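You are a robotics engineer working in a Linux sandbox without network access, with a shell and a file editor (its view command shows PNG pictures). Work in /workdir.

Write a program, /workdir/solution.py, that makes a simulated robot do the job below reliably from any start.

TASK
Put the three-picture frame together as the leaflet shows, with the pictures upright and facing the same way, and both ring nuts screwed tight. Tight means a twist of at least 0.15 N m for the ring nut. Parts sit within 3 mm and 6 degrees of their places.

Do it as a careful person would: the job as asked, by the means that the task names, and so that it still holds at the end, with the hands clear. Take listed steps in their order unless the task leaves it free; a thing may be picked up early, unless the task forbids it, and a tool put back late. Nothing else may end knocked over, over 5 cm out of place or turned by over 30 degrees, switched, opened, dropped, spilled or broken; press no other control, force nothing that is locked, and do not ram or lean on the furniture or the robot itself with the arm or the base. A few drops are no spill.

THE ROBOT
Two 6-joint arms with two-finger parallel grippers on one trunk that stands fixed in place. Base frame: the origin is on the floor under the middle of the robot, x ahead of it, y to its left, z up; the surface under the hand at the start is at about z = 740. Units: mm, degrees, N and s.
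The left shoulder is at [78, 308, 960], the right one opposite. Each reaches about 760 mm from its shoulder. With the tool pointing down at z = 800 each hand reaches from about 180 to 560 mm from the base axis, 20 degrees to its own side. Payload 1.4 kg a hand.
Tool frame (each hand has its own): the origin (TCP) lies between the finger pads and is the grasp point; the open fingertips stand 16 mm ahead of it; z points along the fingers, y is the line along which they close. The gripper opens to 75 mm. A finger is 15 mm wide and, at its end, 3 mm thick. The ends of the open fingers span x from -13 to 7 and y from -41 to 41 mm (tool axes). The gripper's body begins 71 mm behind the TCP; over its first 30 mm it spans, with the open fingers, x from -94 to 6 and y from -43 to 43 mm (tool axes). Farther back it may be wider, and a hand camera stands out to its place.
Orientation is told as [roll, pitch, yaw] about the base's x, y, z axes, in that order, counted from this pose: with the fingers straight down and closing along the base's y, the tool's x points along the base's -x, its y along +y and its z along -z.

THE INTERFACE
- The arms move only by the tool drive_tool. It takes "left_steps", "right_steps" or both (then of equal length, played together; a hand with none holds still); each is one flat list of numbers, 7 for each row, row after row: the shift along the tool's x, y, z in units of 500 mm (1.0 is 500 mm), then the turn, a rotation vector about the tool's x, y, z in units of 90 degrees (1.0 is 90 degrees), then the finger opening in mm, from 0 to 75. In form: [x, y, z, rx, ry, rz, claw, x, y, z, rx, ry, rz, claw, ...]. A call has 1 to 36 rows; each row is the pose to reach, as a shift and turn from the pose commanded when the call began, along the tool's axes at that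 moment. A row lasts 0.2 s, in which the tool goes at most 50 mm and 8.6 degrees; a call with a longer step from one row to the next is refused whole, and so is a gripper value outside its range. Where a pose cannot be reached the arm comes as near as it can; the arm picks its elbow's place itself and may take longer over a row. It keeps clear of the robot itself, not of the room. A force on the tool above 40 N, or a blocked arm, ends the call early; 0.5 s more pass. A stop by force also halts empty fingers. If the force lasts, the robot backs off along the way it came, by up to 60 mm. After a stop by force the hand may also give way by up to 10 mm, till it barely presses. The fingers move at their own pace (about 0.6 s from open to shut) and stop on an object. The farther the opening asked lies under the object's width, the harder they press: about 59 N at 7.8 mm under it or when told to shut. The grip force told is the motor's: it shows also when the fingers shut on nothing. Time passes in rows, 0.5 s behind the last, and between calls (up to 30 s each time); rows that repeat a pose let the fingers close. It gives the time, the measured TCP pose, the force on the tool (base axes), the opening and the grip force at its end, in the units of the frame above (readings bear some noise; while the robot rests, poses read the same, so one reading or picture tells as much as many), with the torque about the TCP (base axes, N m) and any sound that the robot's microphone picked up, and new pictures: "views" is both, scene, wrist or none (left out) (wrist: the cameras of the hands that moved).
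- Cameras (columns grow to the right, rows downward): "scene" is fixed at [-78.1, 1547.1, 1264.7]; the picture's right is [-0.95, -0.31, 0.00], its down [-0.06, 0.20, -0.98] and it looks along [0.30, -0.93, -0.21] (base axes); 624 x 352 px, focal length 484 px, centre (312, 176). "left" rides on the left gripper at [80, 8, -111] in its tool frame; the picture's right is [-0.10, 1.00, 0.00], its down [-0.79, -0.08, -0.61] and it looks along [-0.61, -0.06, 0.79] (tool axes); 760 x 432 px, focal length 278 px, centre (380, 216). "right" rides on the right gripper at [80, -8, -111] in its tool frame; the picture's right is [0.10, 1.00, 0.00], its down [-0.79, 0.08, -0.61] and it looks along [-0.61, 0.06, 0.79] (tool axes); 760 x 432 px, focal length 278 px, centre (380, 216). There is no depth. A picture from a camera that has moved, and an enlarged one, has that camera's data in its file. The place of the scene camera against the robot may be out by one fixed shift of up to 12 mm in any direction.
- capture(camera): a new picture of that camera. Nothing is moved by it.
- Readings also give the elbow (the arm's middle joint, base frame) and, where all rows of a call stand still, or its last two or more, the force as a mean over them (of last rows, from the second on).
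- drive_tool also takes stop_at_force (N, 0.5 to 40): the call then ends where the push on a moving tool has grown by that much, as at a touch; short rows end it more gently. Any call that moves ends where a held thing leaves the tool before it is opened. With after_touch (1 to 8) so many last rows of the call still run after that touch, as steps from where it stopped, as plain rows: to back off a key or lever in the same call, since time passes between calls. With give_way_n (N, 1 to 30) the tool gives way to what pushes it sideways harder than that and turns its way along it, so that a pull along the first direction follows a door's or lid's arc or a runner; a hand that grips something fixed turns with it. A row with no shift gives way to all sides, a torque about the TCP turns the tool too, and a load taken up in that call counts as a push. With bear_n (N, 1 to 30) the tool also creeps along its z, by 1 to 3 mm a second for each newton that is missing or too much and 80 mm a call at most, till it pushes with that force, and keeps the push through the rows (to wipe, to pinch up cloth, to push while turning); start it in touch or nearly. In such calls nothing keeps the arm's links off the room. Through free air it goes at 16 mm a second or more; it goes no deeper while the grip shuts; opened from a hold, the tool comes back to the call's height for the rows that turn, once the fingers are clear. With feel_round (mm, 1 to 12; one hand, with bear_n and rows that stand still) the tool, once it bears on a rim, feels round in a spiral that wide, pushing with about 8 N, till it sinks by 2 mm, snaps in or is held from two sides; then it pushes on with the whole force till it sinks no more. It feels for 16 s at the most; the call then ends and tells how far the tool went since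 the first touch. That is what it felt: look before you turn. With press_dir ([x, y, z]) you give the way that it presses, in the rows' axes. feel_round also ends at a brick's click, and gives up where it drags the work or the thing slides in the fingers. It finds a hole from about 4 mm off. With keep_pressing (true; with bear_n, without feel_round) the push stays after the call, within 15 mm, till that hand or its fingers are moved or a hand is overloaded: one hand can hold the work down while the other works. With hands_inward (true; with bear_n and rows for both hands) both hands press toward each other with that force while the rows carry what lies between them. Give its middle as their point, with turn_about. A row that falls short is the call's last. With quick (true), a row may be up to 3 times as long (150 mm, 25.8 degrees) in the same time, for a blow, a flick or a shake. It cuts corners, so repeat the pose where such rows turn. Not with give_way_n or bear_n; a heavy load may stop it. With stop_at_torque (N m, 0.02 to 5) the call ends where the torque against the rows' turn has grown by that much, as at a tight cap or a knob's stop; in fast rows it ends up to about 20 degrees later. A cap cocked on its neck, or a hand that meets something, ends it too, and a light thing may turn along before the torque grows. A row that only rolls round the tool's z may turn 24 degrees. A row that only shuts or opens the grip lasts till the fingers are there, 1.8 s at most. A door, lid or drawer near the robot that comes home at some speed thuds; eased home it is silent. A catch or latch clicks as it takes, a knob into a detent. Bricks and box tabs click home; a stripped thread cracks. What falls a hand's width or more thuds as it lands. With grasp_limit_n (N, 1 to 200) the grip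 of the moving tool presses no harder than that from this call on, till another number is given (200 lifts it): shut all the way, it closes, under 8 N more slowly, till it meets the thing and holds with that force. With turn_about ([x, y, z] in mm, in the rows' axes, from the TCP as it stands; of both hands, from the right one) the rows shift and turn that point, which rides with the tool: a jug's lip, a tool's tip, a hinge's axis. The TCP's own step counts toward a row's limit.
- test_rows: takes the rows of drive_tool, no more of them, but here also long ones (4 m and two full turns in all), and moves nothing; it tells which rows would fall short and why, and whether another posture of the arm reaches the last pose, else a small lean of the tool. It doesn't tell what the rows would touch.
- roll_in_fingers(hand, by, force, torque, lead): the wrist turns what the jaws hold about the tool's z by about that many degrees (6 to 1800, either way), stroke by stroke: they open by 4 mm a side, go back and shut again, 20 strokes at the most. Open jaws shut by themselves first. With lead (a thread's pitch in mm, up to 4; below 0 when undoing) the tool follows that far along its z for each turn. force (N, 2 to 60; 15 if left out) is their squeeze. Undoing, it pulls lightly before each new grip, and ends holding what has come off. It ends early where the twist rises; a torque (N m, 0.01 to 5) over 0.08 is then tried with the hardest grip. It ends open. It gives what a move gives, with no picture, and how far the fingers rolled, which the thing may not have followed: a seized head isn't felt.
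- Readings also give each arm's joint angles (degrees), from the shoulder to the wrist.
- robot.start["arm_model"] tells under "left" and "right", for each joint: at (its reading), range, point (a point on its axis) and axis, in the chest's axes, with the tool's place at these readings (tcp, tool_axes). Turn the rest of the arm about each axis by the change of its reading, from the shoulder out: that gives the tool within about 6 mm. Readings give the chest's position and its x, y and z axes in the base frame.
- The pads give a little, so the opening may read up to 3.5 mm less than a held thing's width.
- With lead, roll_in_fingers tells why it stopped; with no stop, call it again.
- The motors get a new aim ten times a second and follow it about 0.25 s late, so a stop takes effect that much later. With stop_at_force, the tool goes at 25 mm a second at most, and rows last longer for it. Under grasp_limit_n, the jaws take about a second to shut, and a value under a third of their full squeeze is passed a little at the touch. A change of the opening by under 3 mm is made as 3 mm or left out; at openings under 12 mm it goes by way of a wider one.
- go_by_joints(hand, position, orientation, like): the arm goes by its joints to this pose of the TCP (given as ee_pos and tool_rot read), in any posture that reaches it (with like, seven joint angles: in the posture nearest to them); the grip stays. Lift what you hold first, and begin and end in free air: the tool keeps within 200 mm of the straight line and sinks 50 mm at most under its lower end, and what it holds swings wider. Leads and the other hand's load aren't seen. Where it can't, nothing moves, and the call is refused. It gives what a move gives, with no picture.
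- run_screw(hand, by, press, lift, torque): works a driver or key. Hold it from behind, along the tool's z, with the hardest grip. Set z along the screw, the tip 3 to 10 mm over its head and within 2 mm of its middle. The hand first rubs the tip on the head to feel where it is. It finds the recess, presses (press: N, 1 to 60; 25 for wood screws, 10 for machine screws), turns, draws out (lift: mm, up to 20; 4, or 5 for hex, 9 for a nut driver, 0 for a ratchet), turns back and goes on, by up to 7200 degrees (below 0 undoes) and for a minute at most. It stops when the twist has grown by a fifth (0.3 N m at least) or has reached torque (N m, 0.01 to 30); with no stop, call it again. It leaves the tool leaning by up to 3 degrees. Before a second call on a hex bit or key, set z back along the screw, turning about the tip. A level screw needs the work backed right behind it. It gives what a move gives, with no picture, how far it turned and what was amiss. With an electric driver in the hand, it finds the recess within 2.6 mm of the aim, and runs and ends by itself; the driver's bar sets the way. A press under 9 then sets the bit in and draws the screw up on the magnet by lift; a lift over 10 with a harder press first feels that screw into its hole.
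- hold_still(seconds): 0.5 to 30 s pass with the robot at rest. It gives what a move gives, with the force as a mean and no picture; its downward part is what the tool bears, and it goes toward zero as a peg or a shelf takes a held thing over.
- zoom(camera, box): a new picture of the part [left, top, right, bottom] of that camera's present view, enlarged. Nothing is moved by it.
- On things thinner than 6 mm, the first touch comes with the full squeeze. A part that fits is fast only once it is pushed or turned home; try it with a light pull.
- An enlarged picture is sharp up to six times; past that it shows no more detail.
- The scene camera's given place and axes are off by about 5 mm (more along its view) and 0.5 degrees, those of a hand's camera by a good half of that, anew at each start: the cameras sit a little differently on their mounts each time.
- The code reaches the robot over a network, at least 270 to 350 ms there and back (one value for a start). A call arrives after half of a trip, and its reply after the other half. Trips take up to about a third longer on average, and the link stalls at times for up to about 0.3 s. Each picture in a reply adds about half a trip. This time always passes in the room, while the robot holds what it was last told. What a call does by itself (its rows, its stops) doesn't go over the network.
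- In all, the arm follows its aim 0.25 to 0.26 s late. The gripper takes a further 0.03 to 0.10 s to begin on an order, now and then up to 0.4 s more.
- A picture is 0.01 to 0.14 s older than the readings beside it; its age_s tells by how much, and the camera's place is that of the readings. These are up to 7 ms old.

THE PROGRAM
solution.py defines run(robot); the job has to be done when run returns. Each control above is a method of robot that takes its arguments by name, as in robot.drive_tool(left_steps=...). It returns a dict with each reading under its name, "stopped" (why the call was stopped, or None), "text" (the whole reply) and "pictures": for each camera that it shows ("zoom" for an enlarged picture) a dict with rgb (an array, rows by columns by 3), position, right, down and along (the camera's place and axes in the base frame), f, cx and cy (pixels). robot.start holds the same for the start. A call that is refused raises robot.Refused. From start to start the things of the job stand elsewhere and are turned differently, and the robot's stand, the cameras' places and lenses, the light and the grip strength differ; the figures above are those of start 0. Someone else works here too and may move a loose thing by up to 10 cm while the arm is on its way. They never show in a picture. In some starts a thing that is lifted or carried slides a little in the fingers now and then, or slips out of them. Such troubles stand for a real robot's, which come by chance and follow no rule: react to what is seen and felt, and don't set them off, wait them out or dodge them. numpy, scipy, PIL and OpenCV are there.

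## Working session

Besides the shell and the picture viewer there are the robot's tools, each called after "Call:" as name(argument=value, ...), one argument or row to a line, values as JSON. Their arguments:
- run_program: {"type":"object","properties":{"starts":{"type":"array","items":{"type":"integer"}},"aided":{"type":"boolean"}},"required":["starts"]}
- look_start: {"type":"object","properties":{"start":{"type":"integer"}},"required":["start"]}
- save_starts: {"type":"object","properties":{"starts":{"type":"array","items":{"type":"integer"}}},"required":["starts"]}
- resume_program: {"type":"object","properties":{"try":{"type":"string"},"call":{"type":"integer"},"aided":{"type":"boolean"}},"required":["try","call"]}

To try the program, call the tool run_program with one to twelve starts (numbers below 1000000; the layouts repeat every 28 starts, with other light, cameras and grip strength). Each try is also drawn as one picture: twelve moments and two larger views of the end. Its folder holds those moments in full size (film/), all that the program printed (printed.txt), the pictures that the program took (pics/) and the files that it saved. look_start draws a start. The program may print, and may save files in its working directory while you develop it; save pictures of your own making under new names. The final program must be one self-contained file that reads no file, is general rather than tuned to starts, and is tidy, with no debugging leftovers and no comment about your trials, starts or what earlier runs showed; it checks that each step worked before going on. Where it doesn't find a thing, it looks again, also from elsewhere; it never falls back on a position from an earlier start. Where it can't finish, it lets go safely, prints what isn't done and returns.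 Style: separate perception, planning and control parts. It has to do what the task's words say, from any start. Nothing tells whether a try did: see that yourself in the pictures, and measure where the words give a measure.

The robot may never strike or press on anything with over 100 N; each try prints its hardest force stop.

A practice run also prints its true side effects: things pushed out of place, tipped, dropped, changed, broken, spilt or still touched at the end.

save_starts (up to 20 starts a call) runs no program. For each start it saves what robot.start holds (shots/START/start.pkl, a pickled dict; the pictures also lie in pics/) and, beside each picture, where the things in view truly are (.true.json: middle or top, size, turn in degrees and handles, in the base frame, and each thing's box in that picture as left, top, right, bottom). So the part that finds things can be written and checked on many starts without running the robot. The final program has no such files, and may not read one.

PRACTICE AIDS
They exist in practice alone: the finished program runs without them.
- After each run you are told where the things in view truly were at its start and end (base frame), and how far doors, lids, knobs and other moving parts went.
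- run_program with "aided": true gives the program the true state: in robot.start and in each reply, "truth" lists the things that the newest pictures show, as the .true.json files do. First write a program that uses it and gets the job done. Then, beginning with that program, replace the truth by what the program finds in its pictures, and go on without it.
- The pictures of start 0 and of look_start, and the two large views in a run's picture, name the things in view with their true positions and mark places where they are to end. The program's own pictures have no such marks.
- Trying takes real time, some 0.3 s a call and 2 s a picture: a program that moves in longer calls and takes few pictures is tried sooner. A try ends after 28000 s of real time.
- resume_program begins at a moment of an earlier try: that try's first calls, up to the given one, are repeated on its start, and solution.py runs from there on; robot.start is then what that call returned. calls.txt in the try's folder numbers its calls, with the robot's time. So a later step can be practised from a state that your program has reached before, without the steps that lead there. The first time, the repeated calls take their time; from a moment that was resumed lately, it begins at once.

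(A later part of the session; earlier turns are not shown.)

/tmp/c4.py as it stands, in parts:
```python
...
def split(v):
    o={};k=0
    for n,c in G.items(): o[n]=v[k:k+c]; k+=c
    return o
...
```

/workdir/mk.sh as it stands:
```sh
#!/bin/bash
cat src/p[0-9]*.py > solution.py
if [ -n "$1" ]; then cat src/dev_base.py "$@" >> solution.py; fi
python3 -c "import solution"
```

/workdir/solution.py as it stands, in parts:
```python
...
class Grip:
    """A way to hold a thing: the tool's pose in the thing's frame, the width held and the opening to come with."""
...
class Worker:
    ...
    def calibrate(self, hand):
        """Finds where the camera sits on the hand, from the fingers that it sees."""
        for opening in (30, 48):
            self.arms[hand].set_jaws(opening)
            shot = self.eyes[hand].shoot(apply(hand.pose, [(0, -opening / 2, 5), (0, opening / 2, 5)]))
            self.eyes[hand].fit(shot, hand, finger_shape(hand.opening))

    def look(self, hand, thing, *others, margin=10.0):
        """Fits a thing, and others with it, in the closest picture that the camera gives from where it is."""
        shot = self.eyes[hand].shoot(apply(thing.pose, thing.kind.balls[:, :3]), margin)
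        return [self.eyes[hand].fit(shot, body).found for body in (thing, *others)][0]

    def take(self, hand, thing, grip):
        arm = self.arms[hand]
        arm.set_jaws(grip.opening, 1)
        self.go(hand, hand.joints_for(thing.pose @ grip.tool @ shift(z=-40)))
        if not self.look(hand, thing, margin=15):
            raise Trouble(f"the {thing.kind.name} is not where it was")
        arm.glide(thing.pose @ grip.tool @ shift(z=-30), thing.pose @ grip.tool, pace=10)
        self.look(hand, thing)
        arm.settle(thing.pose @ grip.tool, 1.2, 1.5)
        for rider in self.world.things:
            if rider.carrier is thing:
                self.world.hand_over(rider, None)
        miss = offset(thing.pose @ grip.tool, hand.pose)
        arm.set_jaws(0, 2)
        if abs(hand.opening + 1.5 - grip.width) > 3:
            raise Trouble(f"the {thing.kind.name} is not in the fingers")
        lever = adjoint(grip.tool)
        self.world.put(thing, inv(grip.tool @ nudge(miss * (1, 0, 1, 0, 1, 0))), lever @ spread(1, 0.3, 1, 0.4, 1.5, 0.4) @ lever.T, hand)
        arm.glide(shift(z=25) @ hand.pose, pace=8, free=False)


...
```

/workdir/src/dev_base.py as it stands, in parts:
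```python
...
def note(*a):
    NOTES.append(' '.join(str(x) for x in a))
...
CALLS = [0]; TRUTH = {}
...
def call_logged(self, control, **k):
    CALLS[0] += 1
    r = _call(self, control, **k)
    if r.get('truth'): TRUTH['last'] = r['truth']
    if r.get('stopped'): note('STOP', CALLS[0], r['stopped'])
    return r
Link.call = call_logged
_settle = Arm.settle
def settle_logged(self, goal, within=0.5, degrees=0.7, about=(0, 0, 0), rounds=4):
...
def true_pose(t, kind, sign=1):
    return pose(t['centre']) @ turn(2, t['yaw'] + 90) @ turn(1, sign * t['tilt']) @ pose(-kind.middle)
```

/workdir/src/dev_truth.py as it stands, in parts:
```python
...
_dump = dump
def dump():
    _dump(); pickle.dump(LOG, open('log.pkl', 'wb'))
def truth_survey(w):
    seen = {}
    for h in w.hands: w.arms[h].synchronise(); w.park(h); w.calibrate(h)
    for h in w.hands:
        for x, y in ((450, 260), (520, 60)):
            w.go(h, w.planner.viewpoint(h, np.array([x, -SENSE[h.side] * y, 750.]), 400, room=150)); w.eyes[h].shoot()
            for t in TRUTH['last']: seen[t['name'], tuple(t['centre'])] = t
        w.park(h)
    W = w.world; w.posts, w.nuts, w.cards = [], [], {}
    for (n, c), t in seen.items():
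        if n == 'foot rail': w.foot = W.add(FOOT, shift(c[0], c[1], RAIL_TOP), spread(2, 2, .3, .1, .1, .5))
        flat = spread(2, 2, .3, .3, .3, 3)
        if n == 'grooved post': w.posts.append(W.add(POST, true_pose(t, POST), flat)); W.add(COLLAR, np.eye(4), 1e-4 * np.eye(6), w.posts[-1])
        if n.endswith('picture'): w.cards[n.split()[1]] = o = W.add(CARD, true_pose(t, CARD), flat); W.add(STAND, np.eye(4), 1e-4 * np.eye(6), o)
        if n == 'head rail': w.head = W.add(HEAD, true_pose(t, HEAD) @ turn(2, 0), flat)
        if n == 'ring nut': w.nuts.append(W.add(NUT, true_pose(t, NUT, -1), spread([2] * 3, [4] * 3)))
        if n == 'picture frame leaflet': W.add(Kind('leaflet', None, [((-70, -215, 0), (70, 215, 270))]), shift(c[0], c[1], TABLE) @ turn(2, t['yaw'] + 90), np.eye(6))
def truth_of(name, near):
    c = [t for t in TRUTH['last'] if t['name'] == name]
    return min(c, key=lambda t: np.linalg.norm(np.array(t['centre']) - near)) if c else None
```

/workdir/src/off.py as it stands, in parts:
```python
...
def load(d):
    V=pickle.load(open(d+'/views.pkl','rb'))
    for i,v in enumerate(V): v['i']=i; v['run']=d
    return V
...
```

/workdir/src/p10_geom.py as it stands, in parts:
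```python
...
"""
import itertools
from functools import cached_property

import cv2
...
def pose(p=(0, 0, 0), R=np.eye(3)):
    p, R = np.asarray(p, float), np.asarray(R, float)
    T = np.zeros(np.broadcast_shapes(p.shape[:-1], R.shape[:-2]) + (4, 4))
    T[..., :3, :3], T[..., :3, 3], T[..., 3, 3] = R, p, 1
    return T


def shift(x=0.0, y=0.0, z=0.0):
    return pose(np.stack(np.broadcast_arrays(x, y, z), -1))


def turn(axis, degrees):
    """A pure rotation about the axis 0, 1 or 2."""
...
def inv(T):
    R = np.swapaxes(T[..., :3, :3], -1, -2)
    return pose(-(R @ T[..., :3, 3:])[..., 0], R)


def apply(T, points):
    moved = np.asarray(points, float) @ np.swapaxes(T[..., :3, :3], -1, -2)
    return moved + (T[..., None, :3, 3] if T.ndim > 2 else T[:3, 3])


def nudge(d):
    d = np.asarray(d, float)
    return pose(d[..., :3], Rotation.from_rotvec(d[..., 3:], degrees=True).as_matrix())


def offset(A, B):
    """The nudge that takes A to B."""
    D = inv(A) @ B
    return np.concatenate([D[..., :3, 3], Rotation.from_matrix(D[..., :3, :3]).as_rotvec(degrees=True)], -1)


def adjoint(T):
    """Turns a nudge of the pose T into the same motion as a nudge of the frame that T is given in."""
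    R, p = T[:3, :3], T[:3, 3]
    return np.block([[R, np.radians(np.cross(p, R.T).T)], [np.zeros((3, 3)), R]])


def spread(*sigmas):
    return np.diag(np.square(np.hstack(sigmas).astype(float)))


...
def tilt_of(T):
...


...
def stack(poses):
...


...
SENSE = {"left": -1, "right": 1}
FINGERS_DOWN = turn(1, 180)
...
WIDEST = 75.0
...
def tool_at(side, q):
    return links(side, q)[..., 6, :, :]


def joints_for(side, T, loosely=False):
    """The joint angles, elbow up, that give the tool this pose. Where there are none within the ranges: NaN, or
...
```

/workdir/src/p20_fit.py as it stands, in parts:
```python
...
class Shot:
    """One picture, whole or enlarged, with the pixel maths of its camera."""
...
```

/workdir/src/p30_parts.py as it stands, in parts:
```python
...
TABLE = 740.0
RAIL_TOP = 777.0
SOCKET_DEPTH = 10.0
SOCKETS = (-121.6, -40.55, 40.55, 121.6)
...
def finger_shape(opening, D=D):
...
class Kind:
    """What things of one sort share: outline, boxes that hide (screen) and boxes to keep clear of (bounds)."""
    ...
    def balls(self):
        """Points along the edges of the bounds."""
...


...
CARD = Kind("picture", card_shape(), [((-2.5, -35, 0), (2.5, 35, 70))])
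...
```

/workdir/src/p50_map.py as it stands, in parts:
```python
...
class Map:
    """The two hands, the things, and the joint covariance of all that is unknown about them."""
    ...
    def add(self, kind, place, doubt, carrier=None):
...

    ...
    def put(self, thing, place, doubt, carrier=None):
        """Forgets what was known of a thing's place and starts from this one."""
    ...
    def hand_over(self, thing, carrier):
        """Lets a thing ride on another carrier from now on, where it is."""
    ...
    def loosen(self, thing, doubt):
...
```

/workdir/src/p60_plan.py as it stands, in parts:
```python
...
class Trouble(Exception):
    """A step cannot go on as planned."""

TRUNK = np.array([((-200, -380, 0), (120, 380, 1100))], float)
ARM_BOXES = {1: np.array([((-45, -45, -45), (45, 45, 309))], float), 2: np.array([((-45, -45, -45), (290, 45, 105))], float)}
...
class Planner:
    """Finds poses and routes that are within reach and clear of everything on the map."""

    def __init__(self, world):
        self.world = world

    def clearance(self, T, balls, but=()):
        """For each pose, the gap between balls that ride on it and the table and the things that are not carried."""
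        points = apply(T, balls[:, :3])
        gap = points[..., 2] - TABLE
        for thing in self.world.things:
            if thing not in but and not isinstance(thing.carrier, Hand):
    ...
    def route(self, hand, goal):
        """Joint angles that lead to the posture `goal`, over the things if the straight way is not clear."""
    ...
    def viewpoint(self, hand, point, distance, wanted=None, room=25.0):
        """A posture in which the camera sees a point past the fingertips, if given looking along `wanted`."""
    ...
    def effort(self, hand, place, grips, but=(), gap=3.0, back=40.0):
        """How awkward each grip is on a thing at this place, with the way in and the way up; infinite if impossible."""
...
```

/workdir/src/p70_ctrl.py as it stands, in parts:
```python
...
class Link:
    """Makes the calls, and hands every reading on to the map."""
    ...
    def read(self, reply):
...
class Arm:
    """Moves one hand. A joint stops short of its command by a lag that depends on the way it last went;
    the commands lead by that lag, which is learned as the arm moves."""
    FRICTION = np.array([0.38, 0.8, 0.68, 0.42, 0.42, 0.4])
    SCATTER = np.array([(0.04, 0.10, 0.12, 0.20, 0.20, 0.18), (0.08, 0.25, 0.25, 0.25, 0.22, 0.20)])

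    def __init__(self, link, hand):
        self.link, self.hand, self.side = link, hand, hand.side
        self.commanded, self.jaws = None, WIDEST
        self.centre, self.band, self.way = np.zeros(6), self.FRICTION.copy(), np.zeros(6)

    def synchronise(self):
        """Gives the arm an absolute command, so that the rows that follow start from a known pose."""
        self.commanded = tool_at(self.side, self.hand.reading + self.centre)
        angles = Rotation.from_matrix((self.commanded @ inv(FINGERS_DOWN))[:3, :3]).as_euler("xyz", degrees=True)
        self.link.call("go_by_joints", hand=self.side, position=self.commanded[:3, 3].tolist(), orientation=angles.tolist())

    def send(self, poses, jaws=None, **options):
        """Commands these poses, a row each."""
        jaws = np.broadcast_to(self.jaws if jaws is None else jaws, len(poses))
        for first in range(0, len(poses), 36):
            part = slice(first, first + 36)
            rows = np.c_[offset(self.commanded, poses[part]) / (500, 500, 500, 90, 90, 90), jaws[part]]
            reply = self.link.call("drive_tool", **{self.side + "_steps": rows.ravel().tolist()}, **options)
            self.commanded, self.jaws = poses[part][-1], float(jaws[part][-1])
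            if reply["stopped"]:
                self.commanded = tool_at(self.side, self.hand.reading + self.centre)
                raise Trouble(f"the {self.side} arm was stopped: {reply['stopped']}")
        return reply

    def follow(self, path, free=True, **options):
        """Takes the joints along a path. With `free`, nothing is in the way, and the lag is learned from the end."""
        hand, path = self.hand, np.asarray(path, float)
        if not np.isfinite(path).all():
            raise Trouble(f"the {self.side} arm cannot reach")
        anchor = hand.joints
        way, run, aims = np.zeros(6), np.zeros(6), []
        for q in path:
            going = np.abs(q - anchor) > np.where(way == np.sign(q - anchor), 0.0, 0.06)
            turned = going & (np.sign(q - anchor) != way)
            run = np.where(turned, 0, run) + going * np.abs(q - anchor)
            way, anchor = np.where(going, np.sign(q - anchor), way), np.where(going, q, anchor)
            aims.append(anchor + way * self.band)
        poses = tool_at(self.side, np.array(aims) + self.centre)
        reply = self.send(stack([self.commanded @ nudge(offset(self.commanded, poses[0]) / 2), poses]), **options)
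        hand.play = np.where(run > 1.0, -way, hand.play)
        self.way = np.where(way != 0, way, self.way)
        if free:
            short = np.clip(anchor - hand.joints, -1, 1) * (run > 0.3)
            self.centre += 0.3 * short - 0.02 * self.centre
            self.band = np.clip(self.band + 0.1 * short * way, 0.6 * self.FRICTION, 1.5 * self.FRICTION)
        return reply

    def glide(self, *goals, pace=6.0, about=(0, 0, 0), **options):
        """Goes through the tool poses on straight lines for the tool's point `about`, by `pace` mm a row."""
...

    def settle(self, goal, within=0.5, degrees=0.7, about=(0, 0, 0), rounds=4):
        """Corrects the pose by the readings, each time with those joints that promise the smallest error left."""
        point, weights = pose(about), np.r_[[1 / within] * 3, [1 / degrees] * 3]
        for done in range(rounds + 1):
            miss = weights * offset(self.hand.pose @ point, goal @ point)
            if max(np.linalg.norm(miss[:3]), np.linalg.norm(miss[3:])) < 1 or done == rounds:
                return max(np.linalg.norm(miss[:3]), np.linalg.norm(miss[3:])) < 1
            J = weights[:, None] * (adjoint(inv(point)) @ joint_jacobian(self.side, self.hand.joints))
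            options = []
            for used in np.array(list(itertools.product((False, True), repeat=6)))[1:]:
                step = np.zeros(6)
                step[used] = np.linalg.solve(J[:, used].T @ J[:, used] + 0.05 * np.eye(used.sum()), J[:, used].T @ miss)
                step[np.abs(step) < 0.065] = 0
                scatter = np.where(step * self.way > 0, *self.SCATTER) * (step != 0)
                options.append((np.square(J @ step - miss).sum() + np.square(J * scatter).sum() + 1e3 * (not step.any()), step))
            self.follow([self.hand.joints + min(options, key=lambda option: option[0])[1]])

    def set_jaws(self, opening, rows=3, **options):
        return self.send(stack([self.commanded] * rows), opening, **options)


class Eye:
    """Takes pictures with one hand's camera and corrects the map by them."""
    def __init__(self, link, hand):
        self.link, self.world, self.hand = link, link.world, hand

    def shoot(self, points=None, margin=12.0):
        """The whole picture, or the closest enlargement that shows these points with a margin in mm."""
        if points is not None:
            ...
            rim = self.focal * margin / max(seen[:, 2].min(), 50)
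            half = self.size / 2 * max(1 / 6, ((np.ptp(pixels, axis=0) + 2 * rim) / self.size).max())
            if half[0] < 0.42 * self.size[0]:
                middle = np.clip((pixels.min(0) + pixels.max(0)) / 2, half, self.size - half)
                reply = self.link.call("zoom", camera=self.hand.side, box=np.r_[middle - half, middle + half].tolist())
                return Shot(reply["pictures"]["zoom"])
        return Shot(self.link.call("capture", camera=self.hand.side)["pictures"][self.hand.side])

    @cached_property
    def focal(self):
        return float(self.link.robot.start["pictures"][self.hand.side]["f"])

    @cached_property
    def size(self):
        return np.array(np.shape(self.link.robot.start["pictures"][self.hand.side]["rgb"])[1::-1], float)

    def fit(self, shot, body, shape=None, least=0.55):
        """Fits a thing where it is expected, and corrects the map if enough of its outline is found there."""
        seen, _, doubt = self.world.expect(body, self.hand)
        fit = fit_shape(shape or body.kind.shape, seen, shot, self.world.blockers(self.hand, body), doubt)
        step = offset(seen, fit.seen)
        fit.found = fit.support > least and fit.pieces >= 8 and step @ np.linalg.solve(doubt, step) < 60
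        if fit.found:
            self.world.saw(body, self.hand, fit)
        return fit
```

```bash
cd /workdir; python3 - <<'E'
p='src/p70_ctrl.py'; s=open(p).read()
a=s.index('    def settle('); b=s.index('    def set_jaws')
s=s[:a]+s[b:]
s=s.replace('''    SCATTER = np.array([(0.04, 0.10, 0.12, 0.20, 0.20, 0.18), (0.08, 0.25, 0.25, 0.25, 0.22, 0.20)])
''','')
s=s.replace('''        self.commanded, self.jaws = None, WIDEST
        self.centre, self.band, self.way = np.zeros(6), self.FRICTION.copy(), np.zeros(6)''','''        self.commanded, self.jaws, self.in_step = None, WIDEST, False
        self.centre, self.band = np.zeros(6), self.FRICTION.copy()''')
s=s.replace('''orientation=angles.tolist())
''','''orientation=angles.tolist())
        self.in_step = True
''')
s=s.replace('''        """Commands these poses, a row each."""''','''        """Commands these poses, a row each. A stop is trouble unless one of the options asks for it."""''')
s=s.replace('''                self.commanded = tool_at(self.side, self.hand.reading + self.centre)
                raise Trouble(f"the {self.side} arm was stopped: {reply['stopped']}")
''','''                self.commanded, self.in_step = tool_at(self.side, self.hand.reading), False
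                if options.keys() & {"feel_round", "stop_at_torque"}:
                    break
                raise Trouble(f"the {self.side} arm was stopped: {reply['stopped']}")
''')
s=s.replace('''        self.way = np.where(way != 0, way, self.way)
''','')
open(p,'w').write(s)
p='src/dev_base.py'; s=open(p).read()
a=s.index('_settle = '); b=s.index('def dump')
s=s[:a]+s[b:]
s=s.replace("note('STOP', CALLS[0], r['stopped'])","note('STOP', CALLS[0], r['stopped'][:110])")
open(p,'w').write(s)
p='src/p60_plan.py'; s=open(p).read()
s=s.rstrip()+'''

    def next_move(self, thing, grips, goals, spots=()):
        """The first move on the easiest way to one of the goals, by way of spots on the table where that is needed:
        the cost of the whole way, the hand, the grip, and where to put the thing."""
        hands = list(self.world.hands.values())
        own = [thing] + [rider for rider in self.world.things if rider.carrier is thing]

        def efforts(places, but):
            return np.array([[self.effort(hand, place, grips, but) for hand in hands] for place in places])

        base = np.array([grip.cost for grip in grips])
        here = efforts([thing.pose], [thing])[0] + base
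        places, there, rest = list(goals), efforts(goals, own), np.zeros(len(goals))
        if (here + there).min() > self.DETOUR and len(spots):
            places, there = places + list(spots), np.concatenate([there, efforts(spots, own)])
            rest = np.r_[rest, np.full(len(spots), np.inf)]
            for _ in range(3):
                onward = (there + rest[:, None, None]).min(0) + base
                rest[len(goals):] = (there[len(goals):] + onward).min((1, 2)) + self.DETOUR
        total = here + there + rest[:, None, None]
        place, hand, grip = np.unravel_index(total.argmin(), total.shape)
        return Move(total.min(), hands[hand], grips[grip], places[place], place < len(goals))


'''
s=s.replace('''    """Finds poses and routes that are within reach and clear of everything on the map."""
''','''    """Finds poses and routes that are within reach and clear of everything on the map."""
    DETOUR = 1.0
''')
s=s.replace('''TRUNK = np''','''Grip = namedtuple("Grip", "tool width opening cost")
Move = namedtuple("Move", "cost hand grip place final")

TRUNK = np''')
open(p,'w').write(s)
p='src/p10_geom.py'; s=open(p).read()
s=s.replace('import itertools\n','import itertools\nfrom collections import namedtuple\n')
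open(p,'w').write(s)
E
cat > src/p61_grips.py <<'E'
def grip_at(point, frame, lean, bite=0.0):
    """The tool's pose with its fingers `lean` degrees off the frame's -z, and `point` `bite` mm ahead of the TCP."""
    return pose(point) @ frame @ turn(1, -lean) @ FINGERS_DOWN @ shift(z=-bite)


def post_grips():
    return [Grip(grip_at((0, 0, 70), turn(2, yaw), lean), 17.9 if yaw % 180 == 0 else 20.0, 42, (lean - 15) ** 2 / 3000 + 0.5 * (lean < 0))
            for yaw in (0, 90, 180, 270) for lean in range(-45, 61, 15)]


def card_grips():
    return [Grip(grip_at((0, 0, 57), np.eye(4), lean, 7), 70.0, WIDEST, (lean - 25) ** 2 / 2000) for lean in range(5, 51, 5)]


E
cat > src/p80_skills.py <<'E'
# ======================================================================================================================
# Control: skills
# ======================================================================================================================

class Worker:
    """Looks at things, takes them, carries them and lowers them into places."""

    def __init__(self, robot):
        self.world = Map()
        self.link, self.planner = Link(robot, self.world), Planner(self.world)
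        self.left, self.right = self.hands = tuple(self.world.hands.values())
        self.arms = {hand: Arm(self.link, hand) for hand in self.hands}
        self.eyes = {hand: Eye(self.link, hand) for hand in self.hands}

    def other(self, hand):
        return self.left if hand is self.right else self.right

    def go(self, hand, q):
        if not self.arms[hand].in_step:
            self.arms[hand].synchronise()
        self.arms[hand].follow(self.planner.route(hand, q))

    def park(self, hand):
        q = joints_for(hand.side, shift(260, -430 * SENSE[hand.side], 1000) @ FINGERS_DOWN)
        if np.abs(q - hand.joints).max() > 3:
            self.go(hand, q)

    def calibrate(self, hand):
        """Finds where the camera sits on the hand, from the fingers that it sees."""
        for opening in (30, 48):
            self.arms[hand].set_jaws(opening)
            shot = self.eyes[hand].shoot(apply(hand.pose, [(0, -opening / 2, 5), (0, opening / 2, 5)]))
            self.eyes[hand].fit(shot, hand, finger_shape(hand.opening))

    def look(self, hand, thing, *others, also=np.zeros((0, 3)), margin=10.0):
        """Fits a thing, and others with it, in the closest picture that the camera gives from where it is."""
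        shot = self.eyes[hand].shoot(np.r_[apply(thing.pose, thing.kind.balls[:, :3]), also], margin)
        return [self.eyes[hand].fit(shot, body).found for body in (*others, thing)][-1]

    def stroke(self, hand, start, end, point, lead, pace=6.0):
        """Draws back to the tool pose `start` and goes to `end`, shifted by `lead`; tells by how much the tool's
        `point` missed. Strokes repeat far better than small corrections, in which the joints stick and slip."""
        self.arms[hand].glide(pose(lead) @ start, about=point, pace=10, free=False)
        self.arms[hand].glide(pose(lead) @ end, about=point, pace=pace, free=False)
        return apply(end, point) - apply(hand.pose, point)

    def take(self, hand, thing, grip):
        arm, lead = self.arms[hand], np.zeros(3)
        self.park(self.other(hand))
        arm.set_jaws(grip.opening, 1)
        self.go(hand, hand.joints_for(thing.pose @ grip.tool @ shift(z=-45)))
        if not self.look(hand, thing, margin=15):
            raise Trouble(f"the {thing.kind.name} is not where it was")
        room = min((grip.opening - grip.width) / 2 - 1.5, 3.0)
        for _ in range(4):
            arm.glide(pose(lead) @ thing.pose @ grip.tool @ shift(z=-22), pace=8, free=False)
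            self.look(hand, thing)
            miss = offset(hand.pose, thing.pose @ grip.tool @ shift(z=-22))
            lead += hand.pose[:3, :3] @ miss[:3]
            if abs(miss[1]) < room:
                break
            arm.glide(pose(lead) @ thing.pose @ grip.tool @ shift(z=-40), pace=10, free=False)
        arm.glide(pose(lead) @ thing.pose @ grip.tool, pace=7, free=False)
        for rider in self.world.things:
            if rider.carrier is thing:
                self.world.hand_over(rider, None)
        miss = offset(thing.pose @ grip.tool, hand.pose)
        arm.set_jaws(0, 2)
        note('take', thing.kind.name, hand.side, 'miss', miss, 'width', hand.opening)
        if abs(hand.opening + 1.0 - grip.width) > 2.5:
            raise Trouble(f"the {thing.kind.name} is not in the fingers")
        lever = adjoint(grip.tool)
        self.world.put(thing, inv(grip.tool @ nudge(miss * (1, 0, 1, 0, 1, 0))), lever @ spread(1, 0.3, 1, 0.4, 1.5, 0.4) @ lever.T, hand)
        arm.glide(shift(z=25) @ hand.pose, pace=8, free=False)
        self.check_hold(thing)

    def check_hold(self, thing, *others, **framing):
        """Looks at a thing in the fingers, where it may have slid."""
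        lever = adjoint(inv(thing.place))
        self.world.loosen(thing, lever @ spread(0.3, 0.05, 0.3, 0.1, 0.5, 0.1) @ lever.T)
        if not self.look(thing.carrier, thing, *others, **framing):
            self.world.loosen(thing, lever @ spread(4, 0.3, 4, 1, 8, 1) @ lever.T)
            if not self.look(thing.carrier, thing, margin=25):
                raise Trouble(f"the {thing.kind.name} is not seen in the fingers")

    def carry(self, thing, place):
        self.go(thing.carrier, thing.carrier.joints_for(place @ inv(thing.place)))

    def let_go(self, thing, opening, base=None):
        hand = thing.carrier
        self.world.hand_over(thing, base)
        self.world.loosen(thing, spread([1] * 3, [1] * 3))
        self.arms[hand].set_jaws(opening, 3)
        self.arms[hand].glide(hand.pose @ shift(z=-40), pace=10, free=False)

    def put_down(self, thing, place, opening):
        hand = thing.carrier
        self.carry(thing, shift(z=20) @ place)
        self.check_hold(thing)
        for depth in (5, 9, 13):
            self.arms[hand].glide(shift(z=-depth) @ place @ inv(thing.place), pace=4, free=False)
            note('put down', depth, thing.pose[:3, 3] - place[:3, 3])
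            if thing.pose[2, 3] - place[2, 3] > 2.5 - depth:
                break
        self.let_go(thing, opening)

    def fetch(self, thing, grips, goals, spots=()):
        """Gets a thing into a hand in such a way that it can be brought to one of the goals."""
        for _ in range(4):
            move = self.planner.next_move(thing, grips, goals, spots)
            note('move', thing.kind.name, '%.2f' % move.cost, move.hand.side, 'lean %.0f' % (180 - tilt_of(move.grip.tool)), move.grip.width, move.place[:3, 3], move.final)
            if not np.isfinite(move.cost):
                break
            self.take(move.hand, thing, move.grip)
            if move.final:
                return move
            self.put_down(thing, move.place, move.grip.opening)
            self.look(move.hand, thing)
        raise Trouble(f"no way was found to take the {thing.kind.name}")

    def enter(self, thing, way, point, look, within, depth, tries=6):
        """Lowers a held thing into a narrow place and tells whether it went in. `way(h)` is the thing's pose with
        its `point` h mm above the mouth; `look()` brings the map up to date; `within` is the miss that is allowed."""
        hand, lead = thing.carrier, np.zeros(3)

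        def stroke(height):
            grasp = inv(thing.place)
            self.stroke(hand, way(18) @ grasp, way(height) @ grasp, apply(thing.place, point), lead)

        def miss(height):
            return apply(way(height), point) - apply(thing.pose, point)

        def height():
            return -miss(0)[2]

        for rehearsal in range(3):
            stroke(4)
            look()
            note('  hover', miss(height()), height(), offset(way(0), thing.pose)[3:])
            lead += np.r_[miss(height())[:2], 4 - height()] * (1.0 if rehearsal == 0 else 0.7)
            if np.all(np.abs(miss(height())[:2]) < 1.5 * np.asarray(within)):
                break
        for _ in range(tries):
            stroke(-depth - 2)
            note('  PECK c%d' % CALLS[0], miss(height()), height(), offset(way(0), thing.pose)[3:])
            if height() < 2 - depth:
                return True
            look()
            note('  seen', miss(height()), height())
            lead[:2] += 0.7 * miss(height())[:2]
        return False


E
cat > src/p90_job.py <<'E'
# ======================================================================================================================
# The job
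# ======================================================================================================================

class Assembly(Worker):
    """The steps of the leaflet."""

    def spots(self, rests):
        """Places on the table, in front of the holder, where a thing may be put down to take it anew."""
        return [self.foot.pose @ shift(-105, y, TABLE - RAIL_TOP) @ turn(2, yaw) @ rest
                for y in (-70, 0, 70) for yaw in range(0, 360, 45) for rest in rests]

    def set_post(self, y):
        foot, grips = self.foot, post_grips()
        seats = [foot.pose @ shift(0, y, -SOCKET_DEPTH) @ turn(2, yaw) for yaw in (0, 180)]
        loose = [post for post in self.posts if post.carrier is None]
        costs = [self.planner.next_move(post, grips, seats).cost for post in loose]
        post = loose[np.argmin(np.minimum(costs, 2) + [np.linalg.norm(post.pose[:3, 3] - seats[0][:3, 3]) / 1000 for post in loose])]
        move = self.fetch(post, grips, seats, self.spots([np.eye(4)]))
        hand, seat = move.hand, inv(foot.pose) @ move.place
        seat = shift(0, y, 0) @ turn(2, 0 if seat[0, 0] > 0 else 180)

        def way(height):
            return foot.pose @ shift(z=height) @ seat

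        def look():
            self.check_hold(post, foot, also=apply(way(0), [(0, -30, 0), (0, 30, 0)]))

        self.carry(post, way(22))
        self.eyes[hand].fit(self.eyes[hand].shoot(), foot)
        if not self.enter(post, way, np.zeros(3), look, (0.6, 0.6), 8, tries=2):
            self.arms[hand].send(stack([self.arms[hand].commanded] * 3), bear_n=6, feel_round=3, press_dir=(-post.place[:3, 2]).tolist())
            note('felt', offset(way(0), post.pose))
        self.let_go(post, move.grip.opening, foot)
        self.look(hand, post, foot)
        note('POST', y, offset(way(-SOCKET_DEPTH), post.pose), truth_of('grooved post', post.pose[:3, 3] + (0, 0, 43)))
        self.world.put(post, shift(z=-SOCKET_DEPTH) @ seat, spread(0.25, 0.25, 0.1, 0.1, 0.1, 1.0), foot)
        self.standing[y] = post

    def set_card(self, card, y):
        foot = self.foot
        move = self.fetch(card, card_grips(), [foot.pose @ shift(0, y, 28)])
        hand, top = move.hand, 86 - SOCKET_DEPTH
        side = SENSE[hand.side]
        posts = [self.standing[s] for s in SOCKETS if abs(s - y) < 45]
        corner = np.array([0, 35.0 * side, 0])

        def way(height):
            return foot.pose @ shift(0, y + side * (33.7 - 0.22 * height), top + height) @ turn(0, -7 * side) @ pose(-corner)

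        def look():
            self.check_hold(card, *posts, also=apply(foot.pose, [(0, y - 50, top - 25), (0, y + 50, top - 25)]))

        self.carry(card, way(22))
        shot = self.eyes[hand].shoot()
        for body in (foot, *posts):
            self.eyes[hand].fit(shot, body)
        if not self.enter(card, way, corner, look, (0.6, 1.2), 16):
            raise Trouble("the picture does not go into the grooves")
        self.arms[hand].glide(*[foot.pose @ shift(0, y, z) @ inv(card.place) for z in (top - 20, 30)], pace=5, free=False)
        note('card in', offset(foot.pose @ shift(0, y, 0), card.pose))
        self.let_go(card, WIDEST, foot)
        self.world.put(card, shift(0, y, 0), spread(0.6, 0.6, 3, 0.3, 0.5, 0.7), foot)
        self.look(hand, card, foot, *posts)
        note('CARD', y, offset(foot.pose @ shift(0, y, 0), card.pose))


E
cat > src/dev_post.py <<'E'
def run(robot):
  try:
    w = Assembly(robot); W, P = w.world, w.planner; truth_survey(w); foot = w.foot; w.standing = {}
    for h in w.hands:
        for k in range(2):
            w.go(h, P.viewpoint(h, foot.pose[:3, 3] - (0, 60 * SENSE[h.side], 0), 260, np.array([.5, -(k * .6 - .7) * SENSE[h.side], -1]))); w.eyes[h].fit(w.eyes[h].shoot(), foot)
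        w.park(h)
    for y in (-40.55, -121.6, 40.55, 121.6): w.set_post(y)
    checkpoint(w, 'posts')
    for n, y in (('flower', 81.1), ('elephant', 0), ('fish', -81.1)): w.set_card(w.cards[n], y)
    w.park(w.right); checkpoint(w, 'cards')
  except Exception: traceback.print_exc()
  finally: dump()
E
cat >> src/dev_truth.py <<'E'
import copy
class _P(pickle.Pickler):
    def persistent_id(self, o):
        if isinstance(o, Kind): return ('kind', o.name, o.bounds)
        if o is ROBOT[0]: return ('robot',)
        if isinstance(o, type) and globals().get(o.__name__) is o: return ('class', o.__name__)
class _U(pickle.Unpickler):
    def persistent_load(self, p):
        if p[0] == 'robot': return ROBOT[0]
        if p[0] == 'class': return globals()[p[1]]
        return next((k for k in globals().values() if isinstance(k, Kind) and k.name == p[1]), None) or Kind(p[1], None, p[2])
ROBOT = [None]
def checkpoint(w, name):
    ROBOT[0] = w.link.robot; note('CHECKPOINT', name, 'call', CALLS[0])
    with open(name + '.pkl', 'wb') as f: _P(f).dump((w, CALLS[0]))
def restore(robot, blob):
    import io, base64, zlib
    ROBOT[0] = robot; w, CALLS[0] = _U(io.BytesIO(zlib.decompress(base64.b64decode(blob)))).load(); return w
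E
python3 - <<'E'
p='/workdir/src/dev_truth.py'; s=open(p).read()
s=s.replace("return min(c, key=lambda t: np.linalg.norm(np.array(t['centre']) - near)) if c else None","t = min(c, key=lambda t: np.linalg.norm(np.array(t['centre']) - near)) if c else None\n    return t and (t['centre'], t['yaw'], t['tilt'])")
s=s.replace("w.cards[n.split()[1]] = o = W.add(CARD, true_pose(t, CARD), flat)","w.cards[n.split()[1]] = o = W.add(CARD, true_pose(t, CARD), flat)")
open(p,'w').write(s)
p='/workdir/src/p70_ctrl.py'; s=open(p).read()
s=s.replace('''    @cached_property
    def focal(self):
        return float(self.link.robot.start["pictures"][self.hand.side]["f"])

    @cached_property
    def size(self):
        return np.array(np.shape(self.link.robot.start["pictures"][self.hand.side]["rgb"])[1::-1], float)

''','').replace('''        self.link, self.world, self.hand = link, link.world, hand
''','''        self.link, self.world, self.hand = link, link.world, hand
        first = Shot(link.robot.start["pictures"][hand.side])
        self.focal, self.size = first.f, first.size
''')
open(p,'w').write(s)
E
./mk.sh src/dev_truth.py src/dev_post.py
```

```text
(no output)
```

Call:
run_program(
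  starts=[10,4],
  aided=true,
)

```text
start 10: the program ran to its end; ended at 246 s after 136 calls; force stops 0; side effects: none; picture: runs/015_start10/film.png
truly, at the start (base frame, mm): grooved post middle [351.0, 401.0, 788.0], turned -89.0 degrees; grooved post middle [352.0, 311.0, 788.0], turned -89.0 degrees; grooved post middle [421.0, 402.0, 788.0], turned -89.0 degrees; grooved post middle [422.0, 312.0, 788.0], turned -89.0 degrees; small flower picture middle [438.0, -348.0, 780.0], turned -87.0 degrees; small elephant picture middle [338.0, -352.0, 780.0], turned -87.0 degrees; small fish picture middle [538.0, -343.0, 780.0], turned -87.0 degrees; head rail middle [434.0, -250.0, 753.0], turned 3.0 degrees; ring nut middle [562.0, 218.0, 746.0], turned -179.0 degrees; ring nut middle [539.0, 367.0, 751.0], turned -123.0 degrees; foot rail middle [465.0, 20.0, 815.0], turned -90.0 degrees; frame holder middle [465.0, 20.0, 753.0], turned -90.0 degrees; frame post tray middle [452.0, 353.0, 748.0], turned -89.0 degrees; small picture tray middle [437.0, -312.0, 749.0], turned -87.0 degrees
truly, at the end (base frame, mm): grooved post middle [465.0, 142.0, 810.0], turned 89.0 degrees; grooved post middle [465.0, 61.0, 810.0], turned -91.0 degrees; grooved post middle [465.0, -101.0, 810.0], turned 90.0 degrees; grooved post middle [465.0, -20.0, 810.0], turned -91.0 degrees; small flower picture middle [438.0, -348.0, 780.0], turned -87.0 degrees; small elephant picture middle [338.0, -352.0, 780.0], turned -87.0 degrees; small fish picture middle [538.0, -343.0, 780.0], turned -87.0 degrees; head rail middle [434.0, -250.0, 753.0], turned 3.0 degrees; ring nut middle [562.0, 218.0, 746.0], turned -179.0 degrees; ring nut middle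 [539.0, 367.0, 751.0], turned -123.0 degrees; foot rail middle [465.0, 20.0, 815.0], turned -90.0 degrees; frame holder middle [465.0, 20.0, 753.0], turned -90.0 degrees; frame post tray middle [452.0, 353.0, 748.0], turned -89.0 degrees; picture frame leaflet middle [747.0, 124.0, 873.0], turned -90.0 degrees; small picture tray middle [437.0, -312.0, 749.0], turned -87.0 degrees
Traceback (most recent call last):
  File "solution.py", line 1389, in run
    for n, y in (('flower', 81.1), ('elephant', 0), ('fish', -81.1)): w.set_card(w.cards[n], y)
                                                                      ~~~~~~~~~~^^^^^^^^^^^^^^^
  File "solution.py", line 1272, in set_card
    move = self.fetch(card, card_grips(), [foot.pose @ shift(0, y, 28)])
  File "solution.py", line 1196, in fetch
    raise Trouble(f"no way was found to take the {thing.kind.name}")
<run_path>.Trouble: no way was found to take the picture

start 4: the program ran to its end; ended at 292 s after 144 calls; force stops 0; side effects: none; picture: runs/015_start4/film.png
truly, at the start (base frame, mm): grooved post middle [377.0, 236.0, 788.0], turned -94.0 degrees; grooved post middle [371.0, 146.0, 788.0], turned -94.0 degrees; grooved post middle [447.0, 231.0, 788.0], turned -94.0 degrees; grooved post middle [441.0, 141.0, 788.0], turned -94.0 degrees; small flower picture middle [471.0, -499.0, 780.0], turned -94.0 degrees; small elephant picture middle [371.0, -492.0, 780.0], turned -94.0 degrees; small fish picture middle [571.0, -505.0, 780.0], turned -94.0 degrees; head rail middle [478.0, -401.0, 753.0], turned -4.0 degrees; ring nut middle [589.0, 131.0, 751.0], turned -65.0 degrees; ring nut middle [572.0, 195.0, 751.0], turned -30.0 degrees; foot rail middle [515.0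, -130.0, 815.0], turned -90.0 degrees; frame holder middle [515.0, -130.0, 753.0], turned -90.0 degrees; small picture tray middle [474.0, -463.0, 749.0], turned -94.0 degrees; frame post tray middle [473.0, 179.0, 748.0], turned -94.0 degrees
truly, at the end (base frame, mm): grooved post middle [514.0, 27.0, 811.0], turned -87.0 degrees; grooved post middle [515.0, -171.0, 810.0], turned -90.0 degrees; grooved post middle [515.0, -90.0, 810.0], turned -90.0 degrees; grooved post middle [515.0, -252.0, 810.0], turned -90.0 degrees; small flower picture middle [471.0, -499.0, 780.0], turned -94.0 degrees; small elephant picture middle [371.0, -492.0, 780.0], turned -94.0 degrees; small fish picture middle [571.0, -505.0, 780.0], turned -94.0 degrees; head rail middle [478.0, -401.0, 753.0], turned -4.0 degrees; ring nut middle [589.0, 131.0, 751.0], turned -65.0 degrees; ring nut middle [572.0, 195.0, 751.0], turned -30.0 degrees; foot rail middle [515.0, -131.0, 815.0], turned -90.0 degrees; frame holder middle [515.0, -130.0, 753.0], turned -90.0 degrees; frame post tray middle [473.0, 179.0, 748.0], turned -94.0 degrees; picture frame leaflet middle [832.0, -46.0, 873.0], turned -95.0 degrees; small picture tray middle [474.0, -463.0, 749.0], turned -94.0 degrees
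Traceback (most recent call last):
  File "solution.py", line 1389, in run
    for n, y in (('flower', 81.1), ('elephant', 0), ('fish', -81.1)): w.set_card(w.cards[n], y)
                                                                      ~~~~~~~~~~^^^^^^^^^^^^^^^
  File "solution.py", line 1272, in set_card
    move = self.fetch(card, card_grips(), [foot.pose @ shift(0, y, 28)])
  File "solution.py", line 1196, in fetch
    raise Trouble(f"no way was found to take the {thing.kind.name}")
<run_path>.Trouble: no way was found to take the picture
```

```bash
cd /workdir; for r in 10 4; do grep -v '^  v.*\] sd' runs/015_start$r/notes.txt | cut -c1-150; grep LOST runs/015_start$r/notes.txt | cut -c1-100; done; tail -22 runs/015_start4/notes.txt | grep '^  v' | cut -c1-130
```

```text
move post 0.11 left lean 30 17.9 [465.25 -20.21 767.01] True
take post left miss [ 5.04  1.8   0.52 -0.1   0.08  0.02] width 17.2
  hover [ 1.07 -1.08 -0.  ] 2.0397214145514226 [0.48 0.5  0.23]
  hover [-0.67  0.95 -0.  ] 4.26968837678794 [0.04 0.06 0.17]
  hover [-0.35 -0.91 -0.  ] 5.039454176609752 [0.14 0.1  0.21]
  PECK c54 [-0.19 -0.09  0.  ] -9.083542257790441 [0.26 0.09 0.01]
POST -40.55 [ 0.31  0.45 -0.87  0.08  1.31 -0.06] ([465.0, -20.0, 810.0], -91.0, 0)
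move post 0.41 left lean 45 20.0 [ 464.96 -101.78  767.08] True
take post left miss [ 0.59 -0.41 -0.84 -0.14  0.27  0.29] width 19.1
  hover [ 1.86 -0.22 -0.  ] 3.297909856065985 [ 0.13 -0.22  0.03]
  hover [-0.53 -0.55 -0.  ] 4.480395837809056 [ 0.01 -0.21  0.03]
  PECK c77 [-2.42  1.37  0.  ] -1.602688264482822 [ 0.25  0.25 -0.02]
  seen [-3.01  1.19  0.  ] -1.520351010340164
  PECK c80 [0.66 0.58 0.  ] -8.261391420394034 [ 0.13 -0.12 -0.02]
POST -121.6 [-0.06  0.86  0.76  0.26 -0.32 -0.42] ([465.0, -101.0, 810.0], 90.0, 0)
move post 0.05 left lean 15 17.9 [465.29  60.25 767.02] True
take post left miss [ 0.41  0.24 -0.15  0.08  0.34 -0.14] width 17.2
  hover [ 0.58  0.04 -0.  ] 4.181623205326446 [ 0.18 -0.34  0.17]
  PECK c99 [ 0.7  -0.22  0.  ] -0.6175129130941741 [ 0.01  0.15 -0.13]
  seen [ 0.91 -0.5   0.  ] -1.3210167610752706
  PECK c102 [-0.76 -0.04  0.  ] -10.679796620522211 [0.14 0.37 0.12]
POST 40.55 [ 1.3   0.5  -1.27 -0.03 -0.18 -0.48] ([465.0, 61.0, 810.0], -91.0, 0)
move post 0.04 left lean 15 20.0 [465.07 141.14 767.03] True
take post left miss [-0.57 -0.89  0.59 -0.14  0.14 -0.01] width 18.9
  hover [ 2.93 -1.34 -0.  ] 2.3418165501489057 [-0.27 -0.63  0.06]
  hover [-0.78  1.41 -0.  ] 4.519462243049134 [-0.08 -0.52  0.08]
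  hover [-1.6  -0.35 -0.  ] 4.5376374049185415 [-0.17 -0.2   0.07]
  PECK c128 [ 0.13 -0.21  0.  ] -1.6598154062794492 [-0.12 -0.22  0.26]
  seen [ 0.28 -0.14  0.  ] -1.657743906879091
  PECK c131 [ 0.73 -0.61  0.  ] -1.7960017225724414 [-0.13 -0.26  0.09]
  seen [ 0.85 -0.12  0.  ] -1.9514277381939564
STOP 133 stopped in row 3 (left hand): it sank and bears again, or is held from two sides; the commanded pose is now th
felt [ -0.07   0.85 -11.48   0.52   0.25   0.12]
POST 121.6 [ 0.35  1.18 -1.47 -0.63  0.08 -0.37] ([465.0, 142.0, 810.0], 89.0, 0)
CHECKPOINT posts call 136
move picture inf left lean 5 70.0 [465.3  100.78 805.05] True
  v23 l foot rail z1.0 sup 0.00 0 LOST [0. 0. 0. 0. 0. 0.] sd [2.  1.7 1.6 0.3 0.4 0.3] 0.0s
  v24 l foot rail z1.6 sup 0.00 0 LOST [0. 0. 0. 0. 0. 0.] sd [1.9 1.7 1.6 0.3 0.4 0.3] 0.0s
  v26 l foot rail z1.6 sup 0.77 5 LOST [ 0.05 -0.03 -0.09 -0.03 -0.08  0.25] sd [1.9 1.7 1.7 0.3 0.4
  v30 l foot rail z2.4 sup 0.99 5 LOST [ 1.13  0.37 -0.   -0.01 -0.12  0.06] sd [0.9 1.7 1.5 0.3 0.2
move post 0.10 right lean 30 20.0 [ 514.64 -170.87  766.99] True
take post right miss [-2.38  1.23  0.41  0.02 -0.32  0.01] width 19.0
  hover [ 1.01  0.01 -0.  ] 1.397028871406519 [-0.08  0.29  0.12]
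  hover [ 0.35 -1.   -0.  ] 5.404604813405967 [ 0.12  0.19 -0.13]
  hover [-2.04 -0.61 -0.  ] 6.10861175426021 [-0.06 -0.1   0.02]
  PECK c54 [2.03 0.54 0.  ] -3.7717537896480735 [0.03 0.3  0.05]
  seen [1.07 0.52 0.  ] -2.836293952530923
  PECK c57 [0.08 0.69 0.  ] -2.8929880028667867 [-0.02  0.6  -0.03]
  seen [0.58 0.35 0.  ] -2.918717691134475
felt [ 1.65  2.04 -3.98  1.11 -0.84 -0.83]
POST -40.55 [-0.27  3.39  6.64  1.35 -8.   -0.19] ([510.0, -170.0, 813.0], -90.0, 9)
move post 0.38 right lean 45 20.0 [ 515.46 -253.73  767.01] True
take post right miss [-2.49 -0.55  0.67  0.02 -0.24 -0.03] width 18.7
  hover [-0.05 -1.18  0.  ] -1.3050905724506947 [ 0.01 -0.27 -0.03]
  hover [-4.93  2.2  -0.  ] 5.904930595046949 [-0.48 -1.08  0.02]
  hover [ 2.81  0.04 -0.  ] 0.8284137589957936 [-0.11 -0.51 -0.18]
  PECK c84 [1.71 0.01 0.  ] -0.9170689007319197 [-0.02  0.06 -0.43]
  seen [ 1.8  -0.57  0.  ] -0.1265401814840743
  PECK c87 [-1.07  0.15  0.  ] -0.2442170993659829 [ 0.18 -0.58 -0.38]
  seen [-0.88 -0.15 -0.  ] 0.08424371290630006
felt [  0.93   2.98 -10.51   1.28  -0.56  -1.5 ]
POST -121.6 [ 0.17  2.76  0.22  0.25  0.1  -1.17] ([516.0, -251.0, 810.0], -91.0, 0)
move post 1.03 left lean 45 17.9 [515.69 -91.72 767.02] True
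take post left miss [-1.39  2.11 -0.19 -0.07  0.   -0.17] width 17.0
  hover [-0.12 -1.24 -0.  ] 3.258802454234683 [-0.12  0.1   0.4 ]
  hover [ 1.17  0.61 -0.  ] 4.439926509294423 [0.08 0.02 0.06]
  hover [-1.55  2.6  -0.  ] 7.503603413948895 [-0.36 -0.45  0.11]
  PECK c115 [-0.18 -0.32  0.  ] -9.524899135711394 [-0.29 -0.39  0.14]
POST 40.55 [-0.31  0.06  0.16 -0.08 -0.26  0.22] ([515.0, -89.0, 810.0], -89.0, 0)
move post 0.59 left lean 45 20.0 [514.82 -10.21 766.96] True
take post left miss [ 0.96 -0.69  0.37 -0.01  0.29  0.28] width 19.0
  hover [  0.05 -25.27  -0.  ] 2.947202012773346 [3.24 1.32 2.32]
  hover [  1.07 -27.19  -0.  ] 1.195281621888057 [6.05 2.58 5.14]
  hover [ -2.03 -30.63   0.  ] -1.563752976599858 [9.63 3.88 7.21]
  PECK c141 [  0.98 -32.39   0.  ] -9.13290944885 [12.51  5.56  9.24]
POST 121.6 [-1.1  32.79  1.15 12.48  5.58  9.26] ([514.0, 27.0, 811.0], -87.0, 12)
CHECKPOINT posts call 144
move picture inf left lean 5 70.0 [515.48 -50.53 804.99] True
  v55 l foot rail z1.0 sup 0.96 7 LOST [-0.61 -2.28  2.03 -0.26  0.23  0.08] sd [1.8 1.6 1.6 0.3 0.4
  v63 l post z1.0 sup 0.78 36 LOST [ 2.17  7.34 -1.44 -2.18 -5.56 -2.09] sd [1.3 1.4 1.4 1.1 1.  1.1
  v52 l post z2.2 sup 0.89 60  [-3.81 -3.18  0.12 -0.04  1.12  1.2 ] sd [4.6 3.4 2.5 0.7 0.8 3. ] 0.5s
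  v53 l post z2.1 sup 0.93 62  [ 0.44  0.75  0.35  0.11 -0.07 -0.32] sd [0.7 1.2 0.6 0.4 0.2 1.4] 0.3s
  v54 l post z1.9 sup 0.96 67  [ 0.8   1.89  1.44  1.8  -0.78  0.07] sd [0.6 2.2 1.1 1.6 0.4 0.4] 0.3s
  v55 l foot rail z1.0 sup 0.96 7 LOST [-0.61 -2.28  2.03 -0.26  0.23  0.08] sd [1.8 1.6 1.6 0.3 0.4 0.3] 0.3s
  v56 l foot rail z1.9 sup 0.75 8  [-1.    0.52 -0.31  0.09  0.47 -0.  ] sd [1.7 1.6 1.6 0.3 0.4 0.3] 0.3s
  v57 l post z1.9 sup 0.93 67  [-0.12  0.15 -0.01  0.54  0.02  0.06] sd [0.2 0.7 0.3 0.8 0.2 0.4] 0.0s
  v58 l foot rail z1.9 sup 0.75 10  [-0.59  0.07  1.05 -0.12  1.17 -0.19] sd [0.7 1.  1.1 0.3 0.3 0.2] 0.3s
  v59 l post z1.9 sup 0.94 67  [-0.08 -0.12 -0.11 -0.02  0.04  0.27] sd [0.2 0.7 0.3 0.8 0.1 0.4] 0.0s
  v60 l foot rail z1.9 sup 0.70 11  [-2.28 -0.34  0.49 -0.3   0.11 -0.58] sd [0.8 1.  1.2 0.3 0.2 0.2] 0.3s
  v61 l post z1.9 sup 0.96 67  [-0.14 -0.26 -0.13 -0.19  0.07  0.02] sd [0.2 0.7 0.3 0.7 0.1 0.4] 0.0s
  v62 l foot rail z1.0 sup 0.60 14  [-0.03 -2.84 -0.87  0.08 -0.04 -0.05] sd [1.2 1.2 1.2 0.3 0.3 0.2] 0.2s
  v63 l post z1.0 sup 0.78 36 LOST [ 2.17  7.34 -1.44 -2.18 -5.56 -2.09] sd [1.3 1.4 1.4 1.1 1.  1.1] 0.4s
```

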